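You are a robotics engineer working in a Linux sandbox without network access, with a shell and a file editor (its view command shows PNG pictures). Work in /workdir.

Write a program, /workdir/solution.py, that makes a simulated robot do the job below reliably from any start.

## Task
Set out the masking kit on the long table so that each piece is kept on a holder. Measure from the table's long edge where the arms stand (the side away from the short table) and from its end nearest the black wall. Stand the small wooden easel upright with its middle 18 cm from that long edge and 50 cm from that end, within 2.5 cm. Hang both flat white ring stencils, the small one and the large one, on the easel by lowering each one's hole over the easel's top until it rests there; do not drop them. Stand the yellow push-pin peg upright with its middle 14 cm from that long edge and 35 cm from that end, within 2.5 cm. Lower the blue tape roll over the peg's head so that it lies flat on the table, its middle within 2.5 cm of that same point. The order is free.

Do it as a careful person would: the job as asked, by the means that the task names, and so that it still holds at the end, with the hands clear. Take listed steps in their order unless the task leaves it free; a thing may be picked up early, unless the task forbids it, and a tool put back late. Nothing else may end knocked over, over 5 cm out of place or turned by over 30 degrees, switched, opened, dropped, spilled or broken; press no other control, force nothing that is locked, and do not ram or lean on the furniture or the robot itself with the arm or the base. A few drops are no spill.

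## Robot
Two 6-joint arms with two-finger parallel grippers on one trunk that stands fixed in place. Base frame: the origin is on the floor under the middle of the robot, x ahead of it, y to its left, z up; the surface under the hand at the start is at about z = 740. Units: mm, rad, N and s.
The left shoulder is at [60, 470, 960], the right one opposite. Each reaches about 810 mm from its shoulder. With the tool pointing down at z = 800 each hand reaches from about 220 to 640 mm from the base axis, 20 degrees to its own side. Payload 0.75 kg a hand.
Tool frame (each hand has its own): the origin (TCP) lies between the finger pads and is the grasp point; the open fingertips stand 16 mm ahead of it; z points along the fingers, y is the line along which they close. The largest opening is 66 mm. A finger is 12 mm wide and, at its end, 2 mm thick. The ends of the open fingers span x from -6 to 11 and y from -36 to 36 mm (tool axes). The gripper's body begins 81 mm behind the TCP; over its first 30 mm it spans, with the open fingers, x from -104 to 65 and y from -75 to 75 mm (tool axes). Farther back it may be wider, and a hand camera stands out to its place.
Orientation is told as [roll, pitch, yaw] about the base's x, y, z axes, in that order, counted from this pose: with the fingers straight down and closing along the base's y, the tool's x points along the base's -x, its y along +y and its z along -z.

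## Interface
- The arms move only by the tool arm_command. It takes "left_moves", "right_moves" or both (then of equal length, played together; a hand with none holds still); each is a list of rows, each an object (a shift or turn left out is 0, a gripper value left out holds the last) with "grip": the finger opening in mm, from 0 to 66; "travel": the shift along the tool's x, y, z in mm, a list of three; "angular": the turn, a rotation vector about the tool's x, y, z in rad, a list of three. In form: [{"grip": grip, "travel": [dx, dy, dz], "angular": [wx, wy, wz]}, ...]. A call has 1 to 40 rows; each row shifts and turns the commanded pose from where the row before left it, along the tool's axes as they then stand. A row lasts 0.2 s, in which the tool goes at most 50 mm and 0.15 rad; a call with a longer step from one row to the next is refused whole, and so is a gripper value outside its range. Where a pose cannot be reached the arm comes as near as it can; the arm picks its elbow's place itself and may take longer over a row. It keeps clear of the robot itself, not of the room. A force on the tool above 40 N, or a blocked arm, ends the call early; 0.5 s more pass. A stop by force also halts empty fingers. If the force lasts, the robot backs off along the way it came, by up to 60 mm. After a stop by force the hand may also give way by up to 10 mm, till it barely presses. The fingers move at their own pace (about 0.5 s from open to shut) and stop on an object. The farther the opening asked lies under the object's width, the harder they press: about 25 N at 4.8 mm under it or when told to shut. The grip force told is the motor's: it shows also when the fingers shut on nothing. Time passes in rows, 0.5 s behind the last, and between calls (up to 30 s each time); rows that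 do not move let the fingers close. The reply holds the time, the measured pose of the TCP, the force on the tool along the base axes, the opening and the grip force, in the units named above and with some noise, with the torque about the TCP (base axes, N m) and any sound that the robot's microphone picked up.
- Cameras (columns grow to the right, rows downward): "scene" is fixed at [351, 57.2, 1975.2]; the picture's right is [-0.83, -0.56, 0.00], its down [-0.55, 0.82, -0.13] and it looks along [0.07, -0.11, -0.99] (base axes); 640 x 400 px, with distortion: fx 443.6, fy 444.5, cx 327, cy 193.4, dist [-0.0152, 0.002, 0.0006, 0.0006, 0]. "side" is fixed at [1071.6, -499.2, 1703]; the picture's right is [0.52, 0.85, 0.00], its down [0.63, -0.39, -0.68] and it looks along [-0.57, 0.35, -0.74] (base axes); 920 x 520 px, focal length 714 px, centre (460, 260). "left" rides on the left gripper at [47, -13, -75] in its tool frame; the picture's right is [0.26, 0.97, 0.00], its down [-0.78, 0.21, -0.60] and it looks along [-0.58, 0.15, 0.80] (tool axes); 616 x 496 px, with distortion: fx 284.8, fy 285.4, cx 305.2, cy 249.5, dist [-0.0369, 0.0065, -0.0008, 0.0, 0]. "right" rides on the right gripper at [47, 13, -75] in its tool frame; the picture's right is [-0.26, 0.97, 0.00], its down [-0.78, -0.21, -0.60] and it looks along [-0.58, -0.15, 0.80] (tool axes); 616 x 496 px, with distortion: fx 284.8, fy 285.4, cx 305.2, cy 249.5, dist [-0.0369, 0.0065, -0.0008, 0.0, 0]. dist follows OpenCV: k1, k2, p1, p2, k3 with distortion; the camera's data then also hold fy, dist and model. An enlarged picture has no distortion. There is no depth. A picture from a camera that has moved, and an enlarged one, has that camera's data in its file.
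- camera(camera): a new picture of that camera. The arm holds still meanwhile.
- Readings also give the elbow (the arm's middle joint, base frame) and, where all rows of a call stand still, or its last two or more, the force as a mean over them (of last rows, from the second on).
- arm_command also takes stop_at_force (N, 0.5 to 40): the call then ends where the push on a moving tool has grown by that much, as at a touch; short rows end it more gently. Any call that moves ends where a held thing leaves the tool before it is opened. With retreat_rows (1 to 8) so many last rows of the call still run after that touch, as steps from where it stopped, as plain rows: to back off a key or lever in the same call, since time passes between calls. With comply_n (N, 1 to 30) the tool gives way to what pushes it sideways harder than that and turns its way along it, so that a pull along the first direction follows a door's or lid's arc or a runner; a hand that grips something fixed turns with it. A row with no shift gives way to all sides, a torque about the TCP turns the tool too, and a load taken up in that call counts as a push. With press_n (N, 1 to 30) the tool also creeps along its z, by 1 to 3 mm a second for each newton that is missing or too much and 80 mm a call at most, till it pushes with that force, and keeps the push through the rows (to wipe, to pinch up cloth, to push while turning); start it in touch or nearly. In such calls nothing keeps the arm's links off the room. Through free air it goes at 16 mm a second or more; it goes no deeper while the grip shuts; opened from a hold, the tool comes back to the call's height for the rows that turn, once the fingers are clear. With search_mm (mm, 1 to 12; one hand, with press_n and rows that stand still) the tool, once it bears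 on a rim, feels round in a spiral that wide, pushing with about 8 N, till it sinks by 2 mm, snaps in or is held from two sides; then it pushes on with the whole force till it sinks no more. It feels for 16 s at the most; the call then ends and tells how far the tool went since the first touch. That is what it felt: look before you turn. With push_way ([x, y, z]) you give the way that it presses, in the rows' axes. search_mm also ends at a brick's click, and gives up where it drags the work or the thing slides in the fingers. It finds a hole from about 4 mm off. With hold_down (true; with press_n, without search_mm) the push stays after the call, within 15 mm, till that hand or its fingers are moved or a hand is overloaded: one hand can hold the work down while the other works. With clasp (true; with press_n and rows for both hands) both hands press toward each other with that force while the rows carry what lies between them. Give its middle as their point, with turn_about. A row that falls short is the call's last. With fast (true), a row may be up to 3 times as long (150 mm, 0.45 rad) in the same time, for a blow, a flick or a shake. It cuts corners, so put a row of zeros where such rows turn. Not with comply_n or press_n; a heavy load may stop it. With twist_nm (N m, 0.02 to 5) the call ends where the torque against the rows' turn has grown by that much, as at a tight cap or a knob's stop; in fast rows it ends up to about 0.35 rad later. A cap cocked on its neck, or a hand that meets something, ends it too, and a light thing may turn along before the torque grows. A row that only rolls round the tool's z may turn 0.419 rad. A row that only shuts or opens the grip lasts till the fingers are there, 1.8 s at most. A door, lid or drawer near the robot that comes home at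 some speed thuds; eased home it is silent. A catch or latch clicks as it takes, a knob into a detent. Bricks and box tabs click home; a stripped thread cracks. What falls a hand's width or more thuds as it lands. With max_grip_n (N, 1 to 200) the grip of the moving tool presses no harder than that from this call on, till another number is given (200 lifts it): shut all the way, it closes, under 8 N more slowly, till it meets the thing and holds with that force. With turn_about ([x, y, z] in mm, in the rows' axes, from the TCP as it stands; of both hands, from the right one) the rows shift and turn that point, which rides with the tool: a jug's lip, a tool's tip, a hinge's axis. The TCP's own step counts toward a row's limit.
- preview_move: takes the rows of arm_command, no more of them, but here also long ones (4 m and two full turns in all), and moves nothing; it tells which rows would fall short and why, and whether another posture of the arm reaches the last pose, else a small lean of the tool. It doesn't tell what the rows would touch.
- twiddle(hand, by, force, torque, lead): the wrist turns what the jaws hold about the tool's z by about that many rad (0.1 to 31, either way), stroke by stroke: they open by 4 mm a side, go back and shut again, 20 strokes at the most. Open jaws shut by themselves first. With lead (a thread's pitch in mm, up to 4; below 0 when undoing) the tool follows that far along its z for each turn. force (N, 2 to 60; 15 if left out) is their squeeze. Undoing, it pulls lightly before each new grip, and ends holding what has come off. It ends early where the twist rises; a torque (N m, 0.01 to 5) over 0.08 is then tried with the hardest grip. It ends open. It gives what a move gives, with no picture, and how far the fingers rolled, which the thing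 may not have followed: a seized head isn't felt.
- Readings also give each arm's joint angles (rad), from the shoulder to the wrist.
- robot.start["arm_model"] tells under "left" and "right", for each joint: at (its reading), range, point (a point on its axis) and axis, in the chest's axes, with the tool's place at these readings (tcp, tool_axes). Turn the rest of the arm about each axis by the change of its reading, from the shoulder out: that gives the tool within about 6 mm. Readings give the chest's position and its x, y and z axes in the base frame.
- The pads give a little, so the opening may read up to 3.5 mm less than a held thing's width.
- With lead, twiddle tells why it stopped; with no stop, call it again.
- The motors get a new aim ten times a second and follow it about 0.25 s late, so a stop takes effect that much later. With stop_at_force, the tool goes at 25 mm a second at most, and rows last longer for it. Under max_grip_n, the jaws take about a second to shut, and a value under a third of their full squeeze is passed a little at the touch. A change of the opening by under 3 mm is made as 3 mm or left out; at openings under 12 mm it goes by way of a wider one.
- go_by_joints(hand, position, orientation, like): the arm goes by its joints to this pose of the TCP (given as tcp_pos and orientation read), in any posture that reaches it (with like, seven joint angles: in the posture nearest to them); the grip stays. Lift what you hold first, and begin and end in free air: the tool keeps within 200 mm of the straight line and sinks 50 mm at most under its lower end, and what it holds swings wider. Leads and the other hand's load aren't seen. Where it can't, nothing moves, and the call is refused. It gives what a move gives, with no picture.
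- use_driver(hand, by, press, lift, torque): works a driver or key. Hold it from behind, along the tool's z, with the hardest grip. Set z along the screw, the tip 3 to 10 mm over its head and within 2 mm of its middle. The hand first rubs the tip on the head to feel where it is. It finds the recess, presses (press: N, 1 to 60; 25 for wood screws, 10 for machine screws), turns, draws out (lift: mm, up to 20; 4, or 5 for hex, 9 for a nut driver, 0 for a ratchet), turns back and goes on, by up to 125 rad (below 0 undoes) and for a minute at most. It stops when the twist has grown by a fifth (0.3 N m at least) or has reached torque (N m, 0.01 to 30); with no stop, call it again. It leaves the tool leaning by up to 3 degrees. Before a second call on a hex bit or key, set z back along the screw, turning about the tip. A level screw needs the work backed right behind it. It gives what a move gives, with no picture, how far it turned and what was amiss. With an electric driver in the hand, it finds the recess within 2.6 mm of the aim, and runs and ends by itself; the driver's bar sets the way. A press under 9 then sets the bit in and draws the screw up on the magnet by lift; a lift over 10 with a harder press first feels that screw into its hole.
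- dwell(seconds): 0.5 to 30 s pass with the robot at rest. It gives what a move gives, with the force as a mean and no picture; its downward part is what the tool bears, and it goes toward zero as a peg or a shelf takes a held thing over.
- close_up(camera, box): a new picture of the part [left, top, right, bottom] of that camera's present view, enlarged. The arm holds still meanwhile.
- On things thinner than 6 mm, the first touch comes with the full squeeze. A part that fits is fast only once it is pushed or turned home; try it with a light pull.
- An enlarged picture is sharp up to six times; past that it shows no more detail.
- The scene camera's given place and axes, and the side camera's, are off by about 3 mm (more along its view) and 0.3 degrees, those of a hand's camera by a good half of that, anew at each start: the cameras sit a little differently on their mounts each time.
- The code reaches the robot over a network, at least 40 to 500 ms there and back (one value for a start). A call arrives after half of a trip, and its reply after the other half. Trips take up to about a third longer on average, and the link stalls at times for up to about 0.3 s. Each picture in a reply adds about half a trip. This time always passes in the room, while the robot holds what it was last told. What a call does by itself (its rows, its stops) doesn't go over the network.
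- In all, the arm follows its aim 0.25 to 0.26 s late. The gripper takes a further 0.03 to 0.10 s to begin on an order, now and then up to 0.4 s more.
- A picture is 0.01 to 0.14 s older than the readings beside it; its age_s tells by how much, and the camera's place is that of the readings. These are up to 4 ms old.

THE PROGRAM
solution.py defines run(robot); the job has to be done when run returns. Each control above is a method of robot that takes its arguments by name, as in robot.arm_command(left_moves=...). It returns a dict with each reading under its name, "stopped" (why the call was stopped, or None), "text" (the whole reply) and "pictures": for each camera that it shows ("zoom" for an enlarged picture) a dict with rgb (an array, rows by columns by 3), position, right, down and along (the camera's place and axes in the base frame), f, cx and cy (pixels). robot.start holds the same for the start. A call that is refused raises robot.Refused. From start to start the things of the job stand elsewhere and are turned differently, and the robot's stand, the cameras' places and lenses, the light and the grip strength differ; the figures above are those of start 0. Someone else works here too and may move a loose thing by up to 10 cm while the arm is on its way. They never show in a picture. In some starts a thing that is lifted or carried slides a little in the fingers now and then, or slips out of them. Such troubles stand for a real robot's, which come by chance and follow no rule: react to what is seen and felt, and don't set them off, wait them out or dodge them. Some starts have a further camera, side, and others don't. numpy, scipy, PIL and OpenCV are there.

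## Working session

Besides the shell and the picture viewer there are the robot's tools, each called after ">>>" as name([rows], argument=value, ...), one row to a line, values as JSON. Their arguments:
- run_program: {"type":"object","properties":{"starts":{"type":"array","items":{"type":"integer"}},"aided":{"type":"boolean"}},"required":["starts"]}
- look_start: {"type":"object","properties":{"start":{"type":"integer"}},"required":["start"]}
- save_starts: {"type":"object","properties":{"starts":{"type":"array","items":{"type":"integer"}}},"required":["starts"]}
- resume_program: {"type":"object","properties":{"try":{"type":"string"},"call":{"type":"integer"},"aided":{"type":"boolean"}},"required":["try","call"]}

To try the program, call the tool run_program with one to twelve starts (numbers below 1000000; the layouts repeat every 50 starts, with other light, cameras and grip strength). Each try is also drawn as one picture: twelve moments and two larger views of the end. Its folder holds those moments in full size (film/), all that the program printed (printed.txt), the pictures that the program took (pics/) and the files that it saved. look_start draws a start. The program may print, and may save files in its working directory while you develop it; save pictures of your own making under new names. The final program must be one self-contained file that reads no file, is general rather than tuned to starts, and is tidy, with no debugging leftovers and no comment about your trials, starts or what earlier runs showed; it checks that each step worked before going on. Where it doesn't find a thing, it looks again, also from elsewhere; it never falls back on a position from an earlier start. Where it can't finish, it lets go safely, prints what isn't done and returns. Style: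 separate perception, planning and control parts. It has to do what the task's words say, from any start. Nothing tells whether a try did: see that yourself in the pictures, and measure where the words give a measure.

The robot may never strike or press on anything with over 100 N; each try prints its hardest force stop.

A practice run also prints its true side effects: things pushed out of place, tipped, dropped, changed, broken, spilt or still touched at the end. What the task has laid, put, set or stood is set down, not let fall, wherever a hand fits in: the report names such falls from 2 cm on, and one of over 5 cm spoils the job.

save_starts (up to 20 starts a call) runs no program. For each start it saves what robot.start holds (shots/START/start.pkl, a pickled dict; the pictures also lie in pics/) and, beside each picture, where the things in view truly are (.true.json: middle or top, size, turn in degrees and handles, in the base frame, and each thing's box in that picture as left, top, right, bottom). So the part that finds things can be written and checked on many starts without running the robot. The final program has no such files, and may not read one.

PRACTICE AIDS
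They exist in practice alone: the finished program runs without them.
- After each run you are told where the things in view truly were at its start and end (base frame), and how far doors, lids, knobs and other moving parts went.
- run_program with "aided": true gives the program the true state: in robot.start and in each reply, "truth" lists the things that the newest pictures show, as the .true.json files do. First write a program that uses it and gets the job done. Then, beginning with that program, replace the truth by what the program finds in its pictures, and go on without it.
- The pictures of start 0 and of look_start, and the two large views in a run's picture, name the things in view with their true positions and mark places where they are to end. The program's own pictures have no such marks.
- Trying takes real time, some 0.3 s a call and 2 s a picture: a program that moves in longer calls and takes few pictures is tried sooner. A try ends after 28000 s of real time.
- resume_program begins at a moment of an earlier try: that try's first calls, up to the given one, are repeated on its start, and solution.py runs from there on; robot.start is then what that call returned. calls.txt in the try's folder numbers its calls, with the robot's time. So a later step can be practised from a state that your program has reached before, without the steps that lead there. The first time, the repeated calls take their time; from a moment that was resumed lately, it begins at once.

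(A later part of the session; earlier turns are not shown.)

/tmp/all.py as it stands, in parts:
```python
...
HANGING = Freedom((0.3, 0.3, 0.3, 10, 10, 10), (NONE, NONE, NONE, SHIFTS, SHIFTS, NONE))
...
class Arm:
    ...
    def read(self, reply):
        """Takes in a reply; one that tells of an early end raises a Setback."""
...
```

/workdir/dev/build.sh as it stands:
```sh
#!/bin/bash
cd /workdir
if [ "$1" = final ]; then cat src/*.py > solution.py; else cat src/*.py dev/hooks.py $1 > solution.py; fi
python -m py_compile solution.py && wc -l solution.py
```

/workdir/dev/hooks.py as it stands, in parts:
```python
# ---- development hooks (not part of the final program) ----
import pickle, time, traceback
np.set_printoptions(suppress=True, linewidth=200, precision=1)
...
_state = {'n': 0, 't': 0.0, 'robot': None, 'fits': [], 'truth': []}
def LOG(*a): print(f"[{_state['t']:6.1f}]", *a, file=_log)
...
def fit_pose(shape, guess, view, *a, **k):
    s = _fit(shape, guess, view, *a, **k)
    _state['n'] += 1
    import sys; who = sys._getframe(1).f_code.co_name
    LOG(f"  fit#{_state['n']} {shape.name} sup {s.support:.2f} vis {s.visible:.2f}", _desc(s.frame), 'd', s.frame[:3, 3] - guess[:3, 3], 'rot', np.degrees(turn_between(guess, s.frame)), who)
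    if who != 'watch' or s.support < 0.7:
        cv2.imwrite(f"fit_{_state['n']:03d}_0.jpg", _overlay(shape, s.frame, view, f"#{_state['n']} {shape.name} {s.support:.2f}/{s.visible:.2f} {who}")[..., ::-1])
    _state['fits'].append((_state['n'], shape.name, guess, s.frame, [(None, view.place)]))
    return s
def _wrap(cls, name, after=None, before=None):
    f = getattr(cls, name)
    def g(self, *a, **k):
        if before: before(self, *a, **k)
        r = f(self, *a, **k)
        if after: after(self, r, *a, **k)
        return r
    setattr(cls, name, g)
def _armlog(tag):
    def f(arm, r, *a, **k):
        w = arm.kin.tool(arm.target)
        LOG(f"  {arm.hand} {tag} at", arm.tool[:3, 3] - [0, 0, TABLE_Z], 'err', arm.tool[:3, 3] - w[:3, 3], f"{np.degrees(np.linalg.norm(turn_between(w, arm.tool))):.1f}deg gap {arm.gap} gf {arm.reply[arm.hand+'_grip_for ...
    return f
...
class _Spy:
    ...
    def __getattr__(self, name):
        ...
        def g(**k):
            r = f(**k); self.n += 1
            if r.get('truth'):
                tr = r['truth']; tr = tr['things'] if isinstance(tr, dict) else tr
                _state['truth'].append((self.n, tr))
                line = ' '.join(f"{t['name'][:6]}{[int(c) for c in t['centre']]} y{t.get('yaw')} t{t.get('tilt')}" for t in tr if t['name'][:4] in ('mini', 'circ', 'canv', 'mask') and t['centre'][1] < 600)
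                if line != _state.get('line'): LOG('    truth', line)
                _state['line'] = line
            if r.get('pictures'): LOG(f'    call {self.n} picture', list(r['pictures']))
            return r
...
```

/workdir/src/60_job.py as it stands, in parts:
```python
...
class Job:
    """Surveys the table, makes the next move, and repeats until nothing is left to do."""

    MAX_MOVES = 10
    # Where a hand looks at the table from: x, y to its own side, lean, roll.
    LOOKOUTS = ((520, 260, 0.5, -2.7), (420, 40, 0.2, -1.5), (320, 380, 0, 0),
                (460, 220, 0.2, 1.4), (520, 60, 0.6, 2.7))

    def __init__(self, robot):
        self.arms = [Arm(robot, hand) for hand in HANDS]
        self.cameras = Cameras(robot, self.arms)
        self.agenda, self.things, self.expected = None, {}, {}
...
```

```bash
cd /workdir; python - <<'E'
s=open('dev/hooks.py').read()
s=s.replace("""    _state['fits'].append((_state['n'], shape.name, guess, s.frame, [(None, view.place)]))""",
"""    _state['fits'].append(dict(n=_state['n'], name=shape.name, who=who, guess=guess, frame=s.frame, place=view.place, pic=view.pic, support=s.support, visible=s.visible,
        clear=zlib.compress(np.packbits(view.clear > 0.5).tobytes()), pivot=a[1] if len(a) > 1 else None, hanging=bool(a) and a[0] is HANGING, truth=_state['truth'][-1][1] if _state['truth'] else None, t=_state['t']))""")
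s=s.replace("import pickle, time, traceback","import pickle, time, traceback, zlib")
s=s.replace("def _armlog(tag):","_wrap(View, '__init__', lambda v, r, *a: setattr(v, 'pic', _state.get('pic', 0)))\ndef _armlog(tag):")
s=s.replace("""            if r.get('pictures'): LOG(f'    call {self.n} picture', list(r['pictures']))""",
"""            if r.get('pictures'): _state['pic'] = _state.get('pic', 0) + 1; LOG(f'    call {self.n} picture', list(r['pictures']))""")
open('dev/hooks.py','w').write(s)
E
sed -i 's/MAX_MOVES = 10/MAX_MOVES = 12/' src/60_job.py; dev/build.sh; ls runs/009_start7/pics/*.png | wc -l; grep -c picture runs/009_start7/log.txt; ls runs/009_start7/pics | head -12
```

```text
1595 solution.py
107
103
000_left.json
000_left.png
000_right.json
000_right.png
000_scene.json
000_scene.png
000_side.json
000_side.png
004_zoom.json
004_zoom.png
005_zoom.json
005_zoom.png
```

>>> run_program(starts=[2,3,6,8,9,10,11,12,13,18,20,28], aided=true)

```text
start 2: the program ran to its end; ended at 376 s after 220 calls; force stops 0; side effects: none; picture: runs/010_start2/film.png
truly, at the start (base frame, mm): mini easel middle [447.0, 189.0, 810.0], turned -75.0 degrees; long table far end top [605.0, 55.0, 740.0], turned -90.0 degrees; circle stencil middle [260.0, 161.0, 742.0], turned 180.0 degrees; circle stencil middle [265.0, 310.0, 742.0], turned 180.0 degrees; canvas riser middle [528.0, 8.0, 755.0], turned -179.0 degrees; masking tape roll middle [280.0, -120.0, 752.0], turned -52.0 degrees
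truly, at the end (base frame, mm): mini easel middle [407.0, 86.0, 810.0], turned -74.0 degrees; long table far end top [605.0, 55.0, 740.0], turned -90.0 degrees; circle stencil middle [402.0, 86.0, 818.0], turned -167.0 degrees; circle stencil middle [407.0, 86.0, 776.0], turned -120.0 degrees; canvas riser middle [369.0, -63.0, 755.0], turned -136.0 degrees; masking tape roll middle [364.0, -64.0, 752.0], turned 8.0 degrees
Done.

start 3: the program ran to its end; ended at 364 s after 269 calls; force stops 0; side effects: none; picture: runs/010_start3/film.png
truly, at the start (base frame, mm): mini easel middle [529.0, -36.0, 810.0], turned -158.0 degrees; long table far end top [655.0, 5.0, 740.0], turned -90.0 degrees; circle stencil middle [310.0, 111.0, 742.0], turned 180.0 degrees; circle stencil middle [315.0, 260.0, 742.0], turned 180.0 degrees; canvas riser middle [416.0, -272.0, 755.0], turned 0.0 degrees; masking tape roll middle [510.0, -366.0, 752.0], turned -122.0 degrees
truly, at the end (base frame, mm): mini easel middle [460.0, 35.0, 810.0], turned -155.0 degrees; long table far end top [655.0, 5.0, 740.0], turned -90.0 degrees; circle stencil middle [459.0, 41.0, 817.0], turned -150.0 degrees; circle stencil middle [460.0, 37.0, 775.0], turned 87.0 degrees; canvas riser middle [417.0, -111.0, 755.0], turned 0.0 degrees; masking tape roll middle [417.0, -116.0, 752.0], turned -57.0 degrees
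Setback: the tape roll is no longer where it was.
Setback: the fingers missed the small ring.
Done.

start 6: the program ran to its end; ended at 308 s after 269 calls; force stops 0; side effects: none; picture: runs/010_start6/film.png
truly, at the start (base frame, mm): mini easel middle [657.0, 92.0, 810.0], turned -39.0 degrees; long table far end top [605.0, -45.0, 740.0], turned -90.0 degrees; circle stencil middle [260.0, 61.0, 742.0], turned 180.0 degrees; circle stencil middle [265.0, 210.0, 742.0], turned 180.0 degrees; canvas riser middle [564.0, -184.0, 755.0], turned 69.0 degrees; masking tape roll middle [428.0, -304.0, 752.0], turned -98.0 degrees; paint cup middle [560.0, 800.0, 783.0], turned -25.0 degrees; paint cup middle [560.0, 900.0, 783.0], turned 75.0 degrees; canvas riser middle [620.0, 722.0, 755.0], turned -180.0 degrees
truly, at the end (base frame, mm): mini easel middle [409.0, -9.0, 810.0], turned -42.0 degrees; long table far end top [605.0, -45.0, 740.0], turned -90.0 degrees; circle stencil middle [404.0, -13.0, 818.0], turned -133.0 degrees; circle stencil middle [410.0, -10.0, 775.0], turned -146.0 degrees; canvas riser middle [366.0, -159.0, 755.0], turned 69.0 degrees; masking tape roll middle [368.0, -162.0, 752.0], turned -63.0 degrees; paint cup middle [560.0, 800.0, 783.0], turned -25.0 degrees
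Done.

start 8: the program ran to its end; ended at 292 s after 227 calls; force stops 0; side effects: none; picture: runs/010_start8/film.png
truly, at the start (base frame, mm): mini easel middle [610.0, 96.0, 810.0], turned -51.0 degrees; long table far end top [605.0, 55.0, 740.0], turned -90.0 degrees; circle stencil middle [260.0, 161.0, 742.0], turned 180.0 degrees; circle stencil middle [265.0, 310.0, 742.0], turned 180.0 degrees; canvas riser middle [531.0, -138.0, 755.0], turned -167.0 degrees; masking tape roll middle [322.0, -198.0, 752.0], turned 68.0 degrees
truly, at the end (base frame, mm): mini easel middle [405.0, 99.0, 810.0], turned -11.0 degrees; long table far end top [605.0, 55.0, 740.0], turned -90.0 degrees; circle stencil middle [402.0, 94.0, 818.0], turned -139.0 degrees; circle stencil middle [404.0, 99.0, 774.0], turned -159.0 degrees; canvas riser middle [362.0, -64.0, 755.0], turned -149.0 degrees; masking tape roll middle [366.0, -65.0, 752.0], turned 50.0 degrees
Done.

start 9: the program ran to its end; ended at 257 s after 225 calls; force stops 0; side effects: none; picture: runs/010_start9/film.png
truly, at the start (base frame, mm): mini easel middle [567.0, 139.0, 810.0], turned -132.0 degrees; long table far end top [605.0, -45.0, 740.0], turned -90.0 degrees; circle stencil middle [260.0, 61.0, 742.0], turned 180.0 degrees; circle stencil middle [265.0, 210.0, 742.0], turned 180.0 degrees; canvas riser middle [432.0, -260.0, 755.0], turned 106.0 degrees; masking tape roll middle [340.0, -262.0, 752.0], turned -91.0 degrees
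truly, at the end (base frame, mm): mini easel middle [406.0, -10.0, 810.0], turned -151.0 degrees; long table far end top [605.0, -45.0, 740.0], turned -90.0 degrees; circle stencil middle [404.0, -3.0, 817.0], turned -141.0 degrees; circle stencil middle [405.0, -8.0, 775.0], turned 76.0 degrees; canvas riser middle [367.0, -159.0, 755.0], turned 103.0 degrees; masking tape roll middle [366.0, -162.0, 752.0], turned -92.0 degrees; paint cup middle [560.0, 800.0, 783.0], turned -25.0 degrees
Done.

start 10: the program ran to its end; ended at 263 s after 223 calls; force stops 0; side effects: none; picture: runs/010_start10/film.png
truly, at the start (base frame, mm): mini easel middle [585.0, 2.0, 810.0], turned -64.0 degrees; long table far end top [605.0, 5.0, 740.0], turned -90.0 degrees; circle stencil middle [260.0, 111.0, 742.0], turned 180.0 degrees; circle stencil middle [265.0, 260.0, 742.0], turned 180.0 degrees; canvas riser middle [419.0, -273.0, 755.0], turned 70.0 degrees; masking tape roll middle [337.0, -268.0, 752.0], turned 75.0 degrees
truly, at the end (base frame, mm): mini easel middle [412.0, 34.0, 810.0], turned -35.0 degrees; long table far end top [605.0, 5.0, 740.0], turned -90.0 degrees; circle stencil middle [408.0, 32.0, 817.0], turned -137.0 degrees; circle stencil middle [413.0, 34.0, 776.0], turned -134.0 degrees; canvas riser middle [367.0, -110.0, 755.0], turned 84.0 degrees; masking tape roll middle [368.0, -106.0, 752.0], turned 122.0 degrees; paint cup middle [560.0, 850.0, 783.0], turned -25.0 degrees
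Done.

start 11: the program ran to its end; ended at 278 s after 230 calls; force stops 0; side effects: none; picture: runs/010_start11/film.png
truly, at the start (base frame, mm): mini easel middle [631.0, 189.0, 810.0], turned 49.0 degrees; long table far end top [705.0, 55.0, 740.0], turned -90.0 degrees; circle stencil middle [360.0, 161.0, 742.0], turned 180.0 degrees; circle stencil middle [365.0, 310.0, 742.0], turned 180.0 degrees; canvas riser middle [687.0, -192.0, 755.0], turned -130.0 degrees; masking tape roll middle [512.0, -340.0, 752.0], turned 92.0 degrees
truly, at the end (base frame, mm): mini easel middle [509.0, 84.0, 810.0], turned 11.0 degrees; long table far end top [705.0, 55.0, 740.0], turned -90.0 degrees; circle stencil middle [509.0, 80.0, 818.0], turned 149.0 degrees; circle stencil middle [509.0, 85.0, 776.0], turned 127.0 degrees; canvas riser middle [465.0, -70.0, 755.0], turned -86.0 degrees; masking tape roll middle [459.0, -71.0, 752.0], turned 141.0 degrees
Done.

start 12: the program ran to its end; ended at 282 s after 229 calls; force stops 0; side effects: none; picture: runs/010_start12/film.png
truly, at the start (base frame, mm): mini easel middle [599.0, 32.0, 810.0], turned -126.0 degrees; long table far end top [655.0, 5.0, 740.0], turned -90.0 degrees; circle stencil middle [310.0, 111.0, 742.0], turned 180.0 degrees; circle stencil middle [315.0, 260.0, 742.0], turned 180.0 degrees; canvas riser middle [521.0, -195.0, 755.0], turned -43.0 degrees; masking tape roll middle [359.0, -323.0, 752.0], turned -21.0 degrees
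truly, at the end (base frame, mm): mini easel middle [460.0, 45.0, 810.0], turned -150.0 degrees; long table far end top [655.0, 5.0, 740.0], turned -90.0 degrees; circle stencil middle [456.0, 52.0, 819.0], turned -150.0 degrees; circle stencil middle [459.0, 47.0, 775.0], turned 115.0 degrees; canvas riser middle [414.0, -113.0, 755.0], turned -30.0 degrees; masking tape roll middle [412.0, -108.0, 752.0], turned 43.0 degrees
Done.

start 13: the program ran to its end; ended at 331 s after 270 calls; force stops 0; side effects: none; picture: runs/010_start13/film.png
truly, at the start (base frame, mm): mini easel middle [576.0, -11.0, 810.0], turned -59.0 degrees; long table far end top [655.0, 5.0, 740.0], turned -90.0 degrees; circle stencil middle [310.0, 111.0, 742.0], turned 180.0 degrees; circle stencil middle [315.0, 260.0, 742.0], turned 180.0 degrees; canvas riser middle [580.0, -139.0, 755.0], turned -146.0 degrees; masking tape roll middle [385.0, -373.0, 752.0], turned -168.0 degrees
truly, at the end (base frame, mm): mini easel middle [454.0, 46.0, 810.0], turned -28.0 degrees; long table far end top [655.0, 5.0, 740.0], turned -90.0 degrees; circle stencil middle [451.0, 41.0, 818.0], turned -153.0 degrees; circle stencil middle [453.0, 45.0, 775.0], turned -144.0 degrees; canvas riser middle [415.0, -108.0, 755.0], turned -148.0 degrees; masking tape roll middle [418.0, -112.0, 752.0], turned -175.0 degrees
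Setback: the easel is no longer where it was.
Setback: the fingers missed the small ring.
Done.

start 18: the program ran to its end; ended at 321 s after 254 calls; force stops 0; side effects: none; picture: runs/010_start18/film.png
truly, at the start (base frame, mm): mini easel middle [517.0, 250.0, 810.0], turned 137.0 degrees; long table far end top [605.0, 55.0, 740.0], turned -90.0 degrees; circle stencil middle [260.0, 161.0, 742.0], turned 180.0 degrees; circle stencil middle [265.0, 310.0, 742.0], turned 180.0 degrees; canvas riser middle [575.0, 21.0, 755.0], turned 134.0 degrees; masking tape roll middle [384.0, -340.0, 752.0], turned 26.0 degrees
truly, at the end (base frame, mm): mini easel middle [412.0, 81.0, 810.0], turned 164.0 degrees; long table far end top [605.0, 55.0, 740.0], turned -90.0 degrees; circle stencil middle [413.0, 86.0, 818.0], turned 107.0 degrees; circle stencil middle [412.0, 81.0, 776.0], turned 83.0 degrees; canvas riser middle [366.0, -62.0, 755.0], turned 165.0 degrees; masking tape roll middle [365.0, -58.0, 752.0], turned 101.0 degrees
Done.

start 20: the program ran to its end; ended at 275 s after 240 calls; force stops 0; side effects: none; picture: runs/010_start20/film.png
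truly, at the start (base frame, mm): mini easel middle [638.0, 172.0, 810.0], turned -171.0 degrees; long table far end top [655.0, 5.0, 740.0], turned -90.0 degrees; circle stencil middle [310.0, 111.0, 742.0], turned 180.0 degrees; circle stencil middle [315.0, 260.0, 742.0], turned 180.0 degrees; canvas riser middle [539.0, -184.0, 755.0], turned -128.0 degrees; masking tape roll middle [404.0, -281.0, 752.0], turned -30.0 degrees; paint cup middle [610.0, 850.0, 783.0], turned -25.0 degrees
truly, at the end (base frame, mm): mini easel middle [463.0, 37.0, 810.0], turned 165.0 degrees; long table far end top [655.0, 5.0, 740.0], turned -90.0 degrees; circle stencil middle [465.0, 43.0, 818.0], turned 168.0 degrees; circle stencil middle [461.0, 37.0, 777.0], turned 103.0 degrees; canvas riser middle [417.0, -115.0, 755.0], turned -113.0 degrees; masking tape roll middle [416.0, -106.0, 752.0], turned 15.0 degrees
Done.

start 28: the program ran to its end; ended at 314 s after 274 calls; force stops 0; side effects: none; picture: runs/010_start28/film.png
truly, at the start (base frame, mm): mini easel middle [642.0, 87.0, 810.0], turned -169.0 degrees; long table far end top [655.0, 5.0, 740.0], turned -90.0 degrees; circle stencil middle [310.0, 111.0, 742.0], turned 180.0 degrees; circle stencil middle [315.0, 260.0, 742.0], turned 180.0 degrees; canvas riser middle [529.0, -196.0, 755.0], turned 134.0 degrees; masking tape roll middle [415.0, -310.0, 752.0], turned -124.0 degrees; paint cup middle [610.0, 850.0, 783.0], turned -25.0 degrees; canvas riser middle [670.0, 771.0, 755.0], turned 180.0 degrees; paint cup middle [610.0, 950.0, 783.0], turned 75.0 degrees
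truly, at the end (base frame, mm): mini easel middle [460.0, 39.0, 810.0], turned 163.0 degrees; long table far end top [655.0, 5.0, 740.0], turned -90.0 degrees; circle stencil middle [460.0, 44.0, 819.0], turned 139.0 degrees; circle stencil middle [460.0, 40.0, 776.0], turned 117.0 degrees; canvas riser middle [418.0, -117.0, 755.0], turned 150.0 degrees; masking tape roll middle [417.0, -112.0, 752.0], turned -78.0 degrees
Setback: the small ring is no longer where it was.
Done.
```

```bash
cd /workdir; for s in 3 6 13 18 28 20; do echo "== $s"; grep -E "PLAN|PUT|SETBACK|STOPPED|TEXT" runs/010_start$s/log.txt | cut -c1-170; done
```

```text
== 3
[  39.9] PLAN easel  ('left', 6.6, 1.2, 'lean 50', '[530.8 -37.3   0.1] yaw -158 tilt 0.1')
[  95.8] PUT easel [460.1  38.1   0. ] yaw -150 tilt 0.0
[  99.0] PLAN peg  ('right', 22, 0.0, 'lean 0', '[ 418.7 -272.8   -0. ] yaw 0 tilt 0.1')
[ 138.1] PUT peg [ 419.8 -111.8    0. ] yaw -0 tilt 0.0
[ 141.0] PLAN tape roll  ('right', 13.0, 0.0, 'lean 0', '[ 512.6 -366.9   -0.3] yaw -120 tilt 0.1')
[ 155.9] SETBACK the tape roll is no longer where it was
[ 163.1] PLAN tape roll  ('right', 13.0, 0.0, 'lean 0', '[ 590.3 -383.8   -0.2] yaw -135 tilt 0.1')
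[ 205.5] PUT tape roll [ 420.5 -117.1    0. ] yaw -75 tilt 0.0
[ 208.5] PLAN large ring  ('left', 20.0, 2.0, 'lean 30', '[317.6 258.1  -0.5] yaw -30 tilt 0.2')
[ 266.5] PUT large ring [464.3  37.6  33. ] yaw -105 tilt 8.0
[ 269.7] PLAN small ring  ('left', 20.0, 0.0, 'lean 0', '[312.7 109.8  -0.2] yaw 90 tilt 0.0')
[ 294.7] SETBACK the fingers missed the small ring
[ 304.0] PLAN small ring  ('left', 20.0, 0.0, 'lean 0', '[312.7 109.8  -0.2] yaw 90 tilt 0.1')
[ 359.0] PUT small ring [461.6  40.   75. ] yaw 120 tilt 16.0
== 6
[  32.6] PLAN easel  ('left', 6.6, 2.0, 'lean 65', '[657.7  89.5  -0. ] yaw -39 tilt 0.1')
[  82.4] PUT easel [409.  -12.6   0. ] yaw -45 tilt 0.0
[  85.8] PLAN peg  ('right', 22, 0.7, 'lean 20', '[ 564.8 -185.7    0. ] yaw -0 tilt 0.1')
[ 122.8] PUT peg [ 368.4 -162.5    0. ] yaw -0 tilt 0.0
[ 125.8] PLAN tape roll  ('right', 13.0, 0.0, 'lean 0', '[ 428.6 -305.3   -0.2] yaw -105 tilt 0.1')
[ 165.8] PUT tape roll [ 368.7 -164.9    0. ] yaw -75 tilt 0.0
[ 168.6] PLAN large ring  ('left', 20.0, 0.0, 'lean 0', '[266.6 208.3  -0.3] yaw 45 tilt 0.2')
[ 220.9] PUT large ring [405.4 -11.2  35. ] yaw 90 tilt 24.0
[ 223.6] PLAN small ring  ('left', 20.0, 0.0, 'lean 0', '[261.3  59.9  -0.1] yaw 60 tilt 0.0')
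[ 271.6] PUT small ring [404.9 -11.6  76.3] yaw 105 tilt 24.0
== 13
[  35.5] PLAN easel  ('right', 6.6, 1.2, 'lean 50', '[578.3 -15.1   0.2] yaw -59 tilt 0.3')
[  58.2] SETBACK the easel is no longer where it was
[  65.5] PLAN easel  ('right', 6.6, 1.2, 'lean 50', '[496.7 -68.8   0.2] yaw -59 tilt 0.2')
[ 102.1] PUT easel [460.1  37.1   0. ] yaw -30 tilt 0.0
[ 105.3] PLAN peg  ('right', 22, 1.2, 'lean 35', '[ 583.3 -143.1    0. ] yaw -0 tilt 0.1')
[ 143.8] PUT peg [ 419.8 -112.8    0. ] yaw -0 tilt 0.0
[ 146.9] PLAN tape roll  ('right', 13.0, 0.0, 'lean 0', '[ 388.9 -377.6   -0.4] yaw -60 tilt 0.1')
[ 186.4] PUT tape roll [ 421.9 -116.4    0. ] yaw -60 tilt 0.0
[ 189.2] PLAN large ring  ('left', 20.0, 0.0, 'lean 0', '[317.8 254.2  -0.6] yaw 60 tilt 0.4')
[ 244.1] PUT large ring [453.7  39.4  32.2] yaw 90 tilt 16.0
[ 246.7] PLAN small ring  ('left', 20.0, 0.0, 'lean 0', '[313.2 105.9  -0.3] yaw 90 tilt 0.1')
[ 270.1] SETBACK the fingers missed the small ring
[ 278.8] PLAN small ring  ('left', 20.0, 0.0, 'lean 0', '[313.2 105.9  -0.3] yaw 90 tilt 0.1')
[ 326.6] PUT small ring [450.3  38.   77.5] yaw 120 tilt 24.0
== 18
[  35.2] PLAN easel  ('left', 30, 0.0, 'lean 0', '[519.3 253.7   0. ] yaw 137 tilt 0.1')
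[  83.3] PUT easel [410.  93.   0.] yaw 165 tilt 0.0
[  86.1] PLAN peg  ('left', 22, 1.8, 'lean 50', '[577.7  23.9   0. ] yaw -60 tilt 0.0')
[ 135.9] PUT peg [370. -57.   0.] yaw -30 tilt 0.0
[ 139.5] PLAN tape roll  ('right', 13.0, 0.0, 'lean 0', '[ 386.8 -338.    -0.2] yaw 45 tilt 0.1')
[ 180.6] PUT tape roll [366.2 -54.3   0. ] yaw 120 tilt 0.0
[ 183.7] PLAN large ring  ('left', 20.0, 0.0, 'lean 0', '[267.  313.1  -0.1] yaw -60 tilt 0.0')
[ 233.8] PUT large ring [409.5  87.2  35.8] yaw -150 tilt 24.0
[ 237.0] PLAN small ring  ('left', 20.0, 0.0, 'lean 0', '[262.3 164.1  -0. ] yaw -90 tilt 0.0')
[ 282.3] PUT small ring [413.   91.6  76.9] yaw -165 tilt 24.0
== 28
[  31.7] PLAN easel  ('left', 6.6, 2.2, 'lean 50', '[641.7  93.7   0.1] yaw -169 tilt 0.1')
[  78.0] PUT easel [454.8  43.8   0. ] yaw 165 tilt 0.0
[  80.4] PLAN peg  ('right', 22, 0.7, 'lean 20', '[ 529.2 -191.6    0. ] yaw -15 tilt 0.0')
[ 110.4] PUT peg [ 415.4 -106.3    0. ] yaw 0 tilt 0.0
[ 113.3] PLAN tape roll  ('right', 13.0, 0.0, 'lean 0', '[ 415.2 -306.7    0.2] yaw 60 tilt 0.1')
[ 147.6] PUT tape roll [ 416. -105.    0.] yaw 105 tilt 0.0
[ 150.4] PLAN large ring  ('left', 20.0, 1.0, 'lean 15', '[312.  265.7   0.5] yaw -90 tilt 0.3')
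[ 196.1] PUT large ring [454.2  44.3  35.9] yaw -150 tilt 24.0
[ 199.2] PLAN small ring  ('left', 20.0, 0.0, 'lean 0', '[307.7 116.2   0.4] yaw -135 tilt 0.2')
[ 212.7] SETBACK the small ring is no longer where it was
[ 219.8] PLAN small ring  None
[ 219.8] PLAN small ring aside ('left', 20.0, 0.0, 'lean 0', '[362.7 106.3   0.2] yaw 60 tilt 0.1')
[ 265.9] PUT small ring [339.4 158.4   0. ] yaw 60 tilt 0.0
[ 268.6] PLAN small ring  ('left', 20.0, 1.0, 'lean 15', '[342.1 157.3   0.3] yaw -120 tilt 0.2')
[ 310.0] PUT small ring [457.   48.5  77. ] yaw -165 tilt 24.0
== 20
[  32.8] PLAN easel  ('left', 6.6, 1.5, 'lean 35', '[642.9 176.3  -0.1] yaw -171 tilt 0.2')
[  79.5] PUT easel [464.  47.   0.] yaw 165 tilt 0.0
[  82.2] PLAN peg  ('right', 22, 0.7, 'lean 20', '[ 544.6 -177.7   -0.1] yaw -15 tilt 0.1')
[ 119.0] PUT peg [ 424. -103.    0.] yaw 0 tilt 0.0
[ 122.0] PLAN tape roll  ('right', 13.0, 0.0, 'lean 0', '[ 410.6 -274.1   -0.8] yaw 60 tilt 0.4')
[ 161.6] PUT tape roll [ 423.5 -100.4    0. ] yaw 105 tilt 0.0
[ 164.5] PLAN large ring  ('left', 20.0, 1.0, 'lean 15', '[321.7 264.1  -0.7] yaw -75 tilt 0.5')
[ 217.7] PUT large ring [460.5  46.9  35.8] yaw -150 tilt 24.0
[ 220.8] PLAN small ring  ('left', 20.0, 1.0, 'lean 15', '[317.  116.1  -0.5] yaw 75 tilt 0.4')
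[ 270.8] PUT small ring [471.5  50.1  72.7] yaw 60 tilt 8.0
```

```bash
cd /workdir; for s in 3 13; do echo "== $s"; grep -B22 -A3 "SETBACK the fingers missed" runs/010_start$s/log.txt | cut -c1-230; done
```

```text
== 3
[ 269.7] PLAN small ring  ('left', 20.0, 0.0, 'lean 0', '[312.7 109.8  -0.2] yaw 90 tilt 0.0')
[ 278.8]   left hover at [329.  132.4 191.3] err [ 0.4 -0.9 -4.4] 0.4deg gap 65.7 gf 0.0 F [-3.9, 5.4, 2.4] bend 1.62
[ 278.8]     call 202 picture ['scene']
[ 278.8]   fit#121 large ring sup 1.00 vis 0.59 [465.   36.1  32.1] yaw 0 tilt 6.9 d [-0.3  0.1  0. ] rot [-0.1  0.1  0. ] watch
[ 278.8]   fit#122 tape roll sup 1.00 vis 1.00 [ 420.2 -116.8   -0.3] yaw -75 tilt 0.1 d [ 0.2  0.3 -0. ] rot [ 0. -0.  0.] watch
[ 278.8]   fit#123 peg sup 0.76 vis 0.95 [ 420.6 -112.9   -0.1] yaw -0 tilt 0.2 d [ 1.6 -0.2 -0. ] rot [-0.  0.  0.] watch
[ 278.8]   fit#124 easel sup 0.76 vis 0.51 [467.  35.   0.] yaw -152 tilt 0.3 d [0.9 1.  0. ] rot [0.  0.  0.4] watch
[ 278.8]     call 203 picture ['left']
[ 278.8]   fit#125 small ring sup 1.00 vis 0.75 [312.1 113.   -1.2] yaw 90 tilt 0.1 d [-0.7  3.2 -1.2] rot [ 0.1 -0.1  0. ] check_place
[ 282.6]     call 205 picture ['left']
[ 282.6]   fit#126 small ring sup 1.00 vis 0.79 [312.5 115.1  -1.1] yaw 90 tilt 0.1 d [-0.3  5.3 -1.1] rot [ 0.1 -0.  -0. ] check_place
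[ 285.3]   left follow at [311.7 158.1  34.4] err [-4.2  3.1 -6.6] 1.0deg gap 41.7 gf 0.1 F [0.9, -3.9, 5.0] bend 1.67
[ 286.2]   left settle at [316.4 155.1  39.4] err [ 0.6 -0.  -1.6] 0.3deg gap 41.7 gf 0.1 F [-0.9, -0.2, -9.2] bend 1.66
[ 286.2]     call 208 picture ['left']
[ 286.2]   fit#127 small ring sup 1.00 vis 0.58 [312.7 115.5  -0.6] yaw 90 tilt 0.0 d [ 0.2  0.4 -0.6] rot [0. 0. 0.] check_place
[ 288.4]   left follow at [317.9 154.2  18. ] err [ 1.8 -1.3  0. ] 0.3deg gap 41.7 gf 0.0 F [-4.2, 3.1, 5.7] bend 1.66
[ 290.4]   left settle at [317.4 154.5  18.8] err [ 1.3 -1.   0.8] 0.3deg gap 41.7 gf 0.0 F [-1.5, 1.3, -8.8] bend 1.67
[ 290.4]     call 212 picture ['left']
[ 290.4]   fit#128 small ring sup 1.00 vis 0.54 [312.7 115.7  -0.8] yaw 90 tilt 0.0 d [-0.   0.2 -0.8] rot [ 0. -0. -0.] check_place
[ 292.0]   left follow at [318.3 152.4  18.9] err [ 2.1 -3.   2.9] 0.8deg gap 41.7 gf 0.1 F [-2.9, 2.5, 5.7] bend 1.66
[ 293.0]   left relax at [318.1 152.3  18.8] err [-0.2 -0.2 -0.1] 0.1deg gap 41.7 gf 0.0 F [1.9, -2.3, -2.0] bend 1.66
[ 294.7]   left set_grip at [318.1 152.3  18.9] err [-0.2 -0.2 -0. ] 0.1deg gap 0.0 gf 23.6 F [2.5, -2.1, -1.6] bend 1.66
[ 294.7] SETBACK the fingers missed the small ring
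[ 295.9]   left set_grip at [318.1 152.3  18.9] err [-0.2 -0.2 -0. ] 0.1deg gap 9.9 gf 0.1 F [2.2, -3.2, -2.0] bend 1.66
[ 301.0]   left withdraw at [333.  132.1 251.7] err [-0.4  0.   3.3] 0.4deg gap 9.9 gf 0.1 F [2.1, -0.8, -8.2] bend 1.65
[ 304.0]     call 220 picture ['zoom']
== 13
[ 246.7] PLAN small ring  ('left', 20.0, 0.0, 'lean 0', '[313.2 105.9  -0.3] yaw 90 tilt 0.1')
[ 254.4]   left hover at [328.6 130.2 190.2] err [-0.  -0.1 -4.4] 0.4deg gap 65.5 gf 0.1 F [-3.5, 5.6, 1.9] bend 1.65
[ 254.4]     call 203 picture ['scene']
[ 254.4]   fit#119 large ring sup 1.00 vis 0.62 [453.2  39.2  33.2] yaw 0 tilt 8.4 d [-0.1 -0.3  0. ] rot [-0.1 -0.1 -0. ] watch
[ 254.4]   fit#120 tape roll sup 1.00 vis 1.00 [ 421.5 -116.2   -0.4] yaw -60 tilt 0.1 d [ 0.5  0.3 -0. ] rot [0. 0. 0.] watch
[ 254.4]   fit#121 peg sup 0.95 vis 1.00 [ 416.9 -111.9   -0.1] yaw -0 tilt 0.2 d [-0.9  0.2 -0. ] rot [-0.  0.  0.] watch
[ 254.4]   fit#122 easel sup 0.85 vis 0.45 [455.9  41.6   0. ] yaw -31 tilt 0.5 d [ 1.   0.6 -0. ] rot [ 0.1 -0.  -1.6] watch
[ 254.4]     call 204 picture ['left']
[ 254.4]   fit#123 small ring sup 1.00 vis 0.86 [314.  104.1  -0.7] yaw 90 tilt 0.1 d [ 0.8 -1.7 -0.7] rot [ 0.1 -0.   0. ] check_place
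[ 257.7]     call 206 picture ['left']
[ 257.7]   fit#124 small ring sup 1.00 vis 0.80 [313.6 103.2  -0.9] yaw 90 tilt 0.1 d [ 0.4 -2.7 -0.9] rot [ 0.1 -0.   0. ] check_place
[ 260.0]   left follow at [314.7 147.5  34.8] err [-2.3  4.2 -6.2] 1.0deg gap 41.5 gf 0.1 F [0.7, -0.2, 5.8] bend 1.67
[ 261.7]   left settle at [315.9 143.6  40. ] err [-1.1  0.4 -1. ] 0.3deg gap 41.5 gf 0.1 F [9.5, -11.8, -6.4] bend 1.66
[ 261.7]     call 210 picture ['left']
[ 261.7]   fit#125 small ring sup 1.00 vis 0.61 [313.6 103.2  -1. ] yaw 90 tilt 0.1 d [ 0. -0. -1.] rot [ 0.1 -0.  -0. ] check_place
[ 263.6]   left follow at [314.5 143.9  18.2] err [-2.5  0.8  0.2] 0.5deg gap 41.5 gf 0.1 F [1.0, -1.3, 5.4] bend 1.67
[ 266.9]   left settle at [317.9 142.2  17.4] err [ 0.9 -1.  -0.6] 0.2deg gap 41.5 gf 0.1 F [-4.5, 6.9, -0.6] bend 1.66
[ 266.9]     call 216 picture ['left']
[ 266.9]   fit#126 small ring sup 1.00 vis 0.57 [313.7 102.8  -1.1] yaw 90 tilt 0.0 d [ 0.1 -0.4 -1.1] rot [ 0. -0. -0.] check_place
[ 268.2]   left follow at [319.4 139.6  18.2] err [ 2.4 -3.6  2.2] 0.9deg gap 41.5 gf 0.0 F [-1.6, 2.9, 2.5] bend 1.66
[ 269.1]   left relax at [320.3 138.6  18.4] err [ 0.8 -1.   0.2] 0.2deg gap 41.5 gf 0.1 F [3.5, -2.9, -4.1] bend 1.66
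[ 270.1]   left set_grip at [320.4 138.5  18.6] err [ 0.9 -1.1  0.4] 0.3deg gap 0.0 gf 26.1 F [-2.4, 1.5, -3.5] bend 1.66
[ 270.1] SETBACK the fingers missed the small ring
[ 271.1]   left set_grip at [320.6 138.3  18.8] err [ 1.1 -1.3  0.6] 0.3deg gap 10.1 gf 0.1 F [-2.4, 3.1, -4.0] bend 1.65
[ 275.8]   left withdraw at [334.7 117.4 258.3] err [ 0.6 -2.5  8.4] 1.2deg gap 10.1 gf 0.0 F [6.6, -11.3, -2.2] bend 1.63
[ 278.8]     call 224 picture ['zoom']
```

```bash
cd /workdir; cat > dev/stats.py <<'E'
import sys,glob,re,numpy as np
def parse(l):
    out={}
    for m in re.finditer(r'(mini e|circle|canvas|maskin)\[(-?\d+), (-?\d+), (-?\d+)\] y(\S+) t(\S+)',l):
        out.setdefault(m[1],[]).append(np.array([float(x) if x!='None' else 0 for x in m.groups()[1:]]))
    return out
key={'easel':'mini e','peg':'canvas','tape':'maskin','large':'circle','small':'circle'}
for d in sorted(sum((glob.glob(f'/workdir/runs/{a}*') for a in sys.argv[1:]),[])):
    L=open(d+'/log.txt').read().split('\n'); cur={}; hist=[]; out=[]
    for l in L:
        if ' truth ' in l: cur={**cur,**parse(l)}
        hist.append(cur)
    start=0
    for i,l in enumerate(L):
        if ' PLAN ' in l: start=i
        if ' PUT ' in l:
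            name=l.split('PUT ')[1].split()[0]
            j=max(k for k in range(i) if 'set_grip' in L[k])
            k=max(k for k in range(j) if ' truth ' not in L[k])
            a,b=hist[k].get(key[name]),hist[i].get(key[name])
            if not a or not b: continue
            goal=np.array([float(x) for x in re.search(r'\[([^\]]*)\] yaw',l)[1].split()])+[0,0,740]
            A=min(a,key=lambda t:np.linalg.norm(t[:3]-goal)); B=min(b,key=lambda t:np.linalg.norm(t[:3]-goal))
            s=f"{name[:2]} fall{A[2]-B[2]:3.0f} t{A[4]:2.0f}"
            if name in('large','small'):
                e0,e1=hist[start].get('mini e'),hist[i].get('mini e')
                tm=max(h['mini e'][0][4] for h in hist[start:i] if 'mini e' in h)
                s+=f"/{l.split('tilt ')[1][:-2]:>2} push{np.linalg.norm((e0[0]-e1[0])[:2]):3.0f} et{tm:.0f}"
            else: s+=f" mv{np.linalg.norm((A-B)[:2]):2.0f}"
            out.append(s)
    print(d.split('/')[-1].ljust(13),' | '.join(out))
E
python dev/stats.py 009_start5 009_start7 010; grep -h " relax at" runs/010_*/log.txt | cut -c1-120 | awk '{print $0}' | sed 's/.*relax at//' | tr '\n' ';' | sed 's/err[^;]*;/\n/g' | paste - - - -
```

```text
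009_start5    ea fall  2 t 0 mv 2 | pe fall  0 t 1 mv 0 | ta fall  0 t 1 mv 0 | la fall  1 t 8/ 8 push  2 et0 | sm fall  4 t25/24 push  4 et0
009_start7    ea fall  1 t 0 mv 2 | pe fall  1 t 3 mv 0 | ta fall  0 t 1 mv 0 | la fall 18 t33/16 push  2 et0 | sm fall  5 t25/24 push  6 et2
010_start10   ea fall  1 t 1 mv 1 | pe fall  0 t 1 mv 0 | ta fall  0 t 0 mv 0 | la fall  7 t30/24 push  2 et1 | sm fall  5 t25/24 push  4 et0
010_start11   ea fall  0 t 0 mv 0 | pe fall  5 t 2 mv 3 | ta fall  1 t 0 mv 0 | la fall  5 t26/24 push  2 et2 | sm fall  4 t25/24 push  2 et0
010_start12   ea fall  2 t 1 mv 2 | pe fall  0 t 0 mv 0 | ta fall  0 t 0 mv 1 | la fall  4 t11/ 8 push  3 et5 | sm fall  0 t17/16 push  4 et0
010_start13   ea fall  2 t 2 mv 2 | pe fall  1 t 4 mv 1 | ta fall  2 t 1 mv 1 | la fall 13 t28/16 push  1 et0 | sm fall  4 t25/24 push  2 et0
010_start18   ea fall  3 t 5 mv10 | pe fall  1 t 3 mv 1 | ta fall  0 t 1 mv 0 | la fall  4 t26/24 push  4 et7 | sm fall  4 t25/24 push  3 et0
010_start2    ea fall  0 t 0 mv 0 | pe fall  0 t 3 mv 1 | ta fall  1 t 1 mv 0 | la fall  9 t30/24 push  2 et0 | sm fall  3 t24/24 push  4 et0
010_start20   ea fall  2 t 2 mv 1 | pe fall  1 t 3 mv 0 | ta fall  3 t 0 mv 0 | la fall  5 t25/24 push  7 et6 | sm fall  0 t 8/ 8 push  2 et0
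010_start28   ea fall  0 t 0 mv 1 | pe fall  0 t 2 mv 0 | ta fall  0 t 1 mv 0 | la fall  5 t26/24 push  3 et8 | sm fall  1 t 1/ 0 push  0 et0 | sm fall  3 t25/24 push  1 et0
010_start3    ea fall  4 t 2 mv 2 | pe fall  0 t 1 mv 0 | ta fall  0 t 1 mv 0 | la fall  2 t10/ 8 push  2 et5 | sm fall  2 t18/16 push  4 et2
010_start6    ea fall  3 t 0 mv 3 | pe fall  0 t 2 mv 0 | ta fall  1 t 1 mv 0 | la fall 10 t30/24 push  2 et2 | sm fall  4 t25/24 push  3 et0
010_start8    ea fall  1 t 1 mv 1 | pe fall  3 t 2 mv 3 | ta fall  0 t 1 mv 0 | la fall  8 t10/ 8 push  1 et9 | sm fall  4 t24/24 push  2 et0
010_start9    ea fall  1 t 0 mv 0 | pe fall  0 t 1 mv 0 | ta fall  2 t 0 mv 1 | la fall  4 t10/ 8 push  1 et4 | sm fall  2 t17/16 push  2 et0
 [305.9 304.1  16.7] 	 [281.8 153.8  15.8] 	 [315.7 281.4  14.2] 	 [315.7 157.1  13.8] 
 [342.1 208.4  10.7] 	 [303.7 143.8  11.5] 	 [353.  297.2  12.4] 	 [320.3 138.6  18.4] 
 [312.4 140.7  14.2] 	 [295.  267.8  17.8] 	 [264.3 127.3  17.3] 	 [329.3 296.4  14.6] 
 [289.8 187.7  14.7] 	 [338.7 211.9  13.9] 	 [328.6 155.9  14. ] 	 [311.2 207.3  18.3] 
 [383.7 137.6  16.2] 	 [320.7 119.2  18.6] 	 [361.4 229.9  13.3] 	 [318.1 152.3  18.8] 
 [308.7 153.8  14.5] 	 [309.6 246.1  15.3] 	 [285.3  93.3  14.6] 	 [258.8 362.2  11.4] 
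 [265.3 198.7  13. ] 	 [318.8 182.2  13.2] 	 [274.7  92.3  14.1] 	
```

```bash
cd /workdir; grep -n -E "SURVEY" -A6 runs/010_start6/log.txt | tail -22 | cut -c1-150; grep -E "confirm" runs/010_start6/log.txt | awk '$0 ~ /sup 0\.[0-6]/' | cut -c1-200 | head -30; echo; grep -E "confirm" runs/010_start18/log.txt | awk '$0 ~ /sup 0\.[0-6]/' | cut -c1-200 | head
```

```text
257-      small ring: [261.3  59.9  -0.1] yaw 0 tilt 0.0 
258-      large ring: [266.6 208.3  -0.3] yaw 0 tilt 0.2 
259-      tape roll: [ 368.9 -163.3   -0.3] yaw -75 tilt 0.2 
260-      peg: [ 367.1 -160.3   -0. ] yaw -0 tilt 0.1 
261-      easel: [406.9 -12.7  -0. ] yaw -44 tilt 0.2
262-[ 168.6] PLAN large ring  ('left', 20.0, 0.0, 'lean 0', '[266.6 208.3  -0.3] yaw 45 tilt 0.2')
--
345:[ 223.6] SURVEY 
346-      small ring: [261.3  59.9  -0.1] yaw 0 tilt 0.0 
347-      large ring: [409.1 -11.2  35.1] yaw 0 tilt 10.5 
348-      tape roll: [ 368.8 -163.3   -0.3] yaw -75 tilt 0.3 
349-      peg: [ 367.1 -160.3   -0. ] yaw -0 tilt 0.1 
350-      easel: [407.9 -10.1  -0. ] yaw -42 tilt 0.0
351-[ 223.6] PLAN small ring  ('left', 20.0, 0.0, 'lean 0', '[261.3  59.9  -0.1] yaw 60 tilt 0.0')
--
463:[ 307.9] SURVEY 
464-      small ring: [405.  -14.4  73.4] yaw 0 tilt 4.9 
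465-      large ring: [412.5 -11.4  36.4] yaw 0 tilt 8.5 
466-      tape roll: [ 368.8 -163.3   -0.3] yaw -75 tilt 0.3 
467-      peg: [ 367.1 -160.3   -0. ] yaw -0 tilt 0.1 
468-      easel: [410.2 -10.3   0. ] yaw -42 tilt 0.0
469-[ 307.9] END real 1215 cpu 49
[ 274.4]   fit#134 easel sup 0.24 vis 0.27 [442.    7.1  -0. ] yaw -127 tilt 0.0 d [ 4.   7.1 -0. ] rot [ 0.  -0.   3.4] confirm
[ 274.4]   fit#135 easel sup 0.36 vis 0.38 [418.9 -12.1   0. ] yaw 93 tilt 0.2 d [-11.1  -4.1   0. ] rot [ 0.1 -0.2  3.4] confirm
[ 274.4]   fit#136 easel sup 0.03 vis 0.25 [438. -12.   0.] yaw -50 tilt 0.0 d [0. 0. 0.] rot [0. 0. 0.] confirm
[ 274.4]   fit#138 easel sup 0.17 vis 0.26 [441.6   7.2  -0. ] yaw -125 tilt 0.0 d [ 3.6  7.2 -0. ] rot [ 0.  -0.   4.6] confirm
[ 274.4]   fit#139 easel sup 0.28 vis 0.43 [420.6 -10.8   0. ] yaw 93 tilt 0.2 d [-9.4 -2.8  0. ] rot [ 0.1 -0.2  3.2] confirm
[ 274.4]   fit#140 easel sup 0.00 vis 0.24 [434.2 -17.3   0. ] yaw -45 tilt 0.0 d [-3.8 -5.3  0. ] rot [0.  0.  4.8] confirm

[ 285.5]   fit#133 easel sup 0.65 vis 0.14 [414.2  80.2  -0. ] yaw 173 tilt 0.1 d [-0.3 -6.9 -0. ] rot [ 0.1 -0.   8.4] confirm
[ 285.5]   fit#134 easel sup 0.60 vis 0.35 [418.5  77.8   0. ] yaw 72 tilt 0.2 d [-3.5  1.8  0. ] rot [-0.1 -0.1 -7.8] confirm
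[ 285.5]   fit#135 easel sup 0.39 vis 0.26 [428.5  65.1  -0. ] yaw -63 tilt 0.2 d [ 2.5  1.1 -0. ] rot [0.2 0.  6.6] confirm
[ 285.5]   fit#136 easel sup 0.28 vis 0.28 [440.3  80.5  -0. ] yaw -180 tilt 0.0 d [ 6.3  0.5 -0. ] rot [-0.  -0.   0.5] confirm
[ 285.5]   fit#138 easel sup 0.60 vis 0.35 [418.5  77.8   0. ] yaw 72 tilt 0.2 d [-3.5  1.8  0. ] rot [-0.1 -0.1 -7.8] confirm
[ 285.5]   fit#139 easel sup 0.35 vis 0.27 [428.9  64.4  -0. ] yaw -63 tilt 0.2 d [ 2.9  0.4 -0. ] rot [0.2 0.  6.6] confirm
[ 285.5]   fit#140 easel sup 0.32 vis 0.28 [440.   80.6  -0. ] yaw -180 tilt 0.0 d [ 6.   0.6 -0. ] rot [-0.  -0.   0.5] confirm
[ 321.0]   fit#141 easel sup 0.21 vis 0.14 [440.9 108.4   0. ] yaw -72 tilt 0.0 d [-1.1 -3.6  0. ] rot [-0.   0.  -2.4] confirm
[ 321.0]   fit#142 easel sup 0.67 vis 0.09 [414.   95.9   0. ] yaw 39 tilt 0.0 d [-4.  -4.1  0. ] rot [ 0.  -0.  -1.4] confirm
[ 321.0]   fit#144 easel sup 0.43 vis 0.30 [402.9  45.7  -0. ] yaw 111 tilt 0.0 d [ 0.9  1.7 -0. ] rot [0.  0.  0.8] confirm
```

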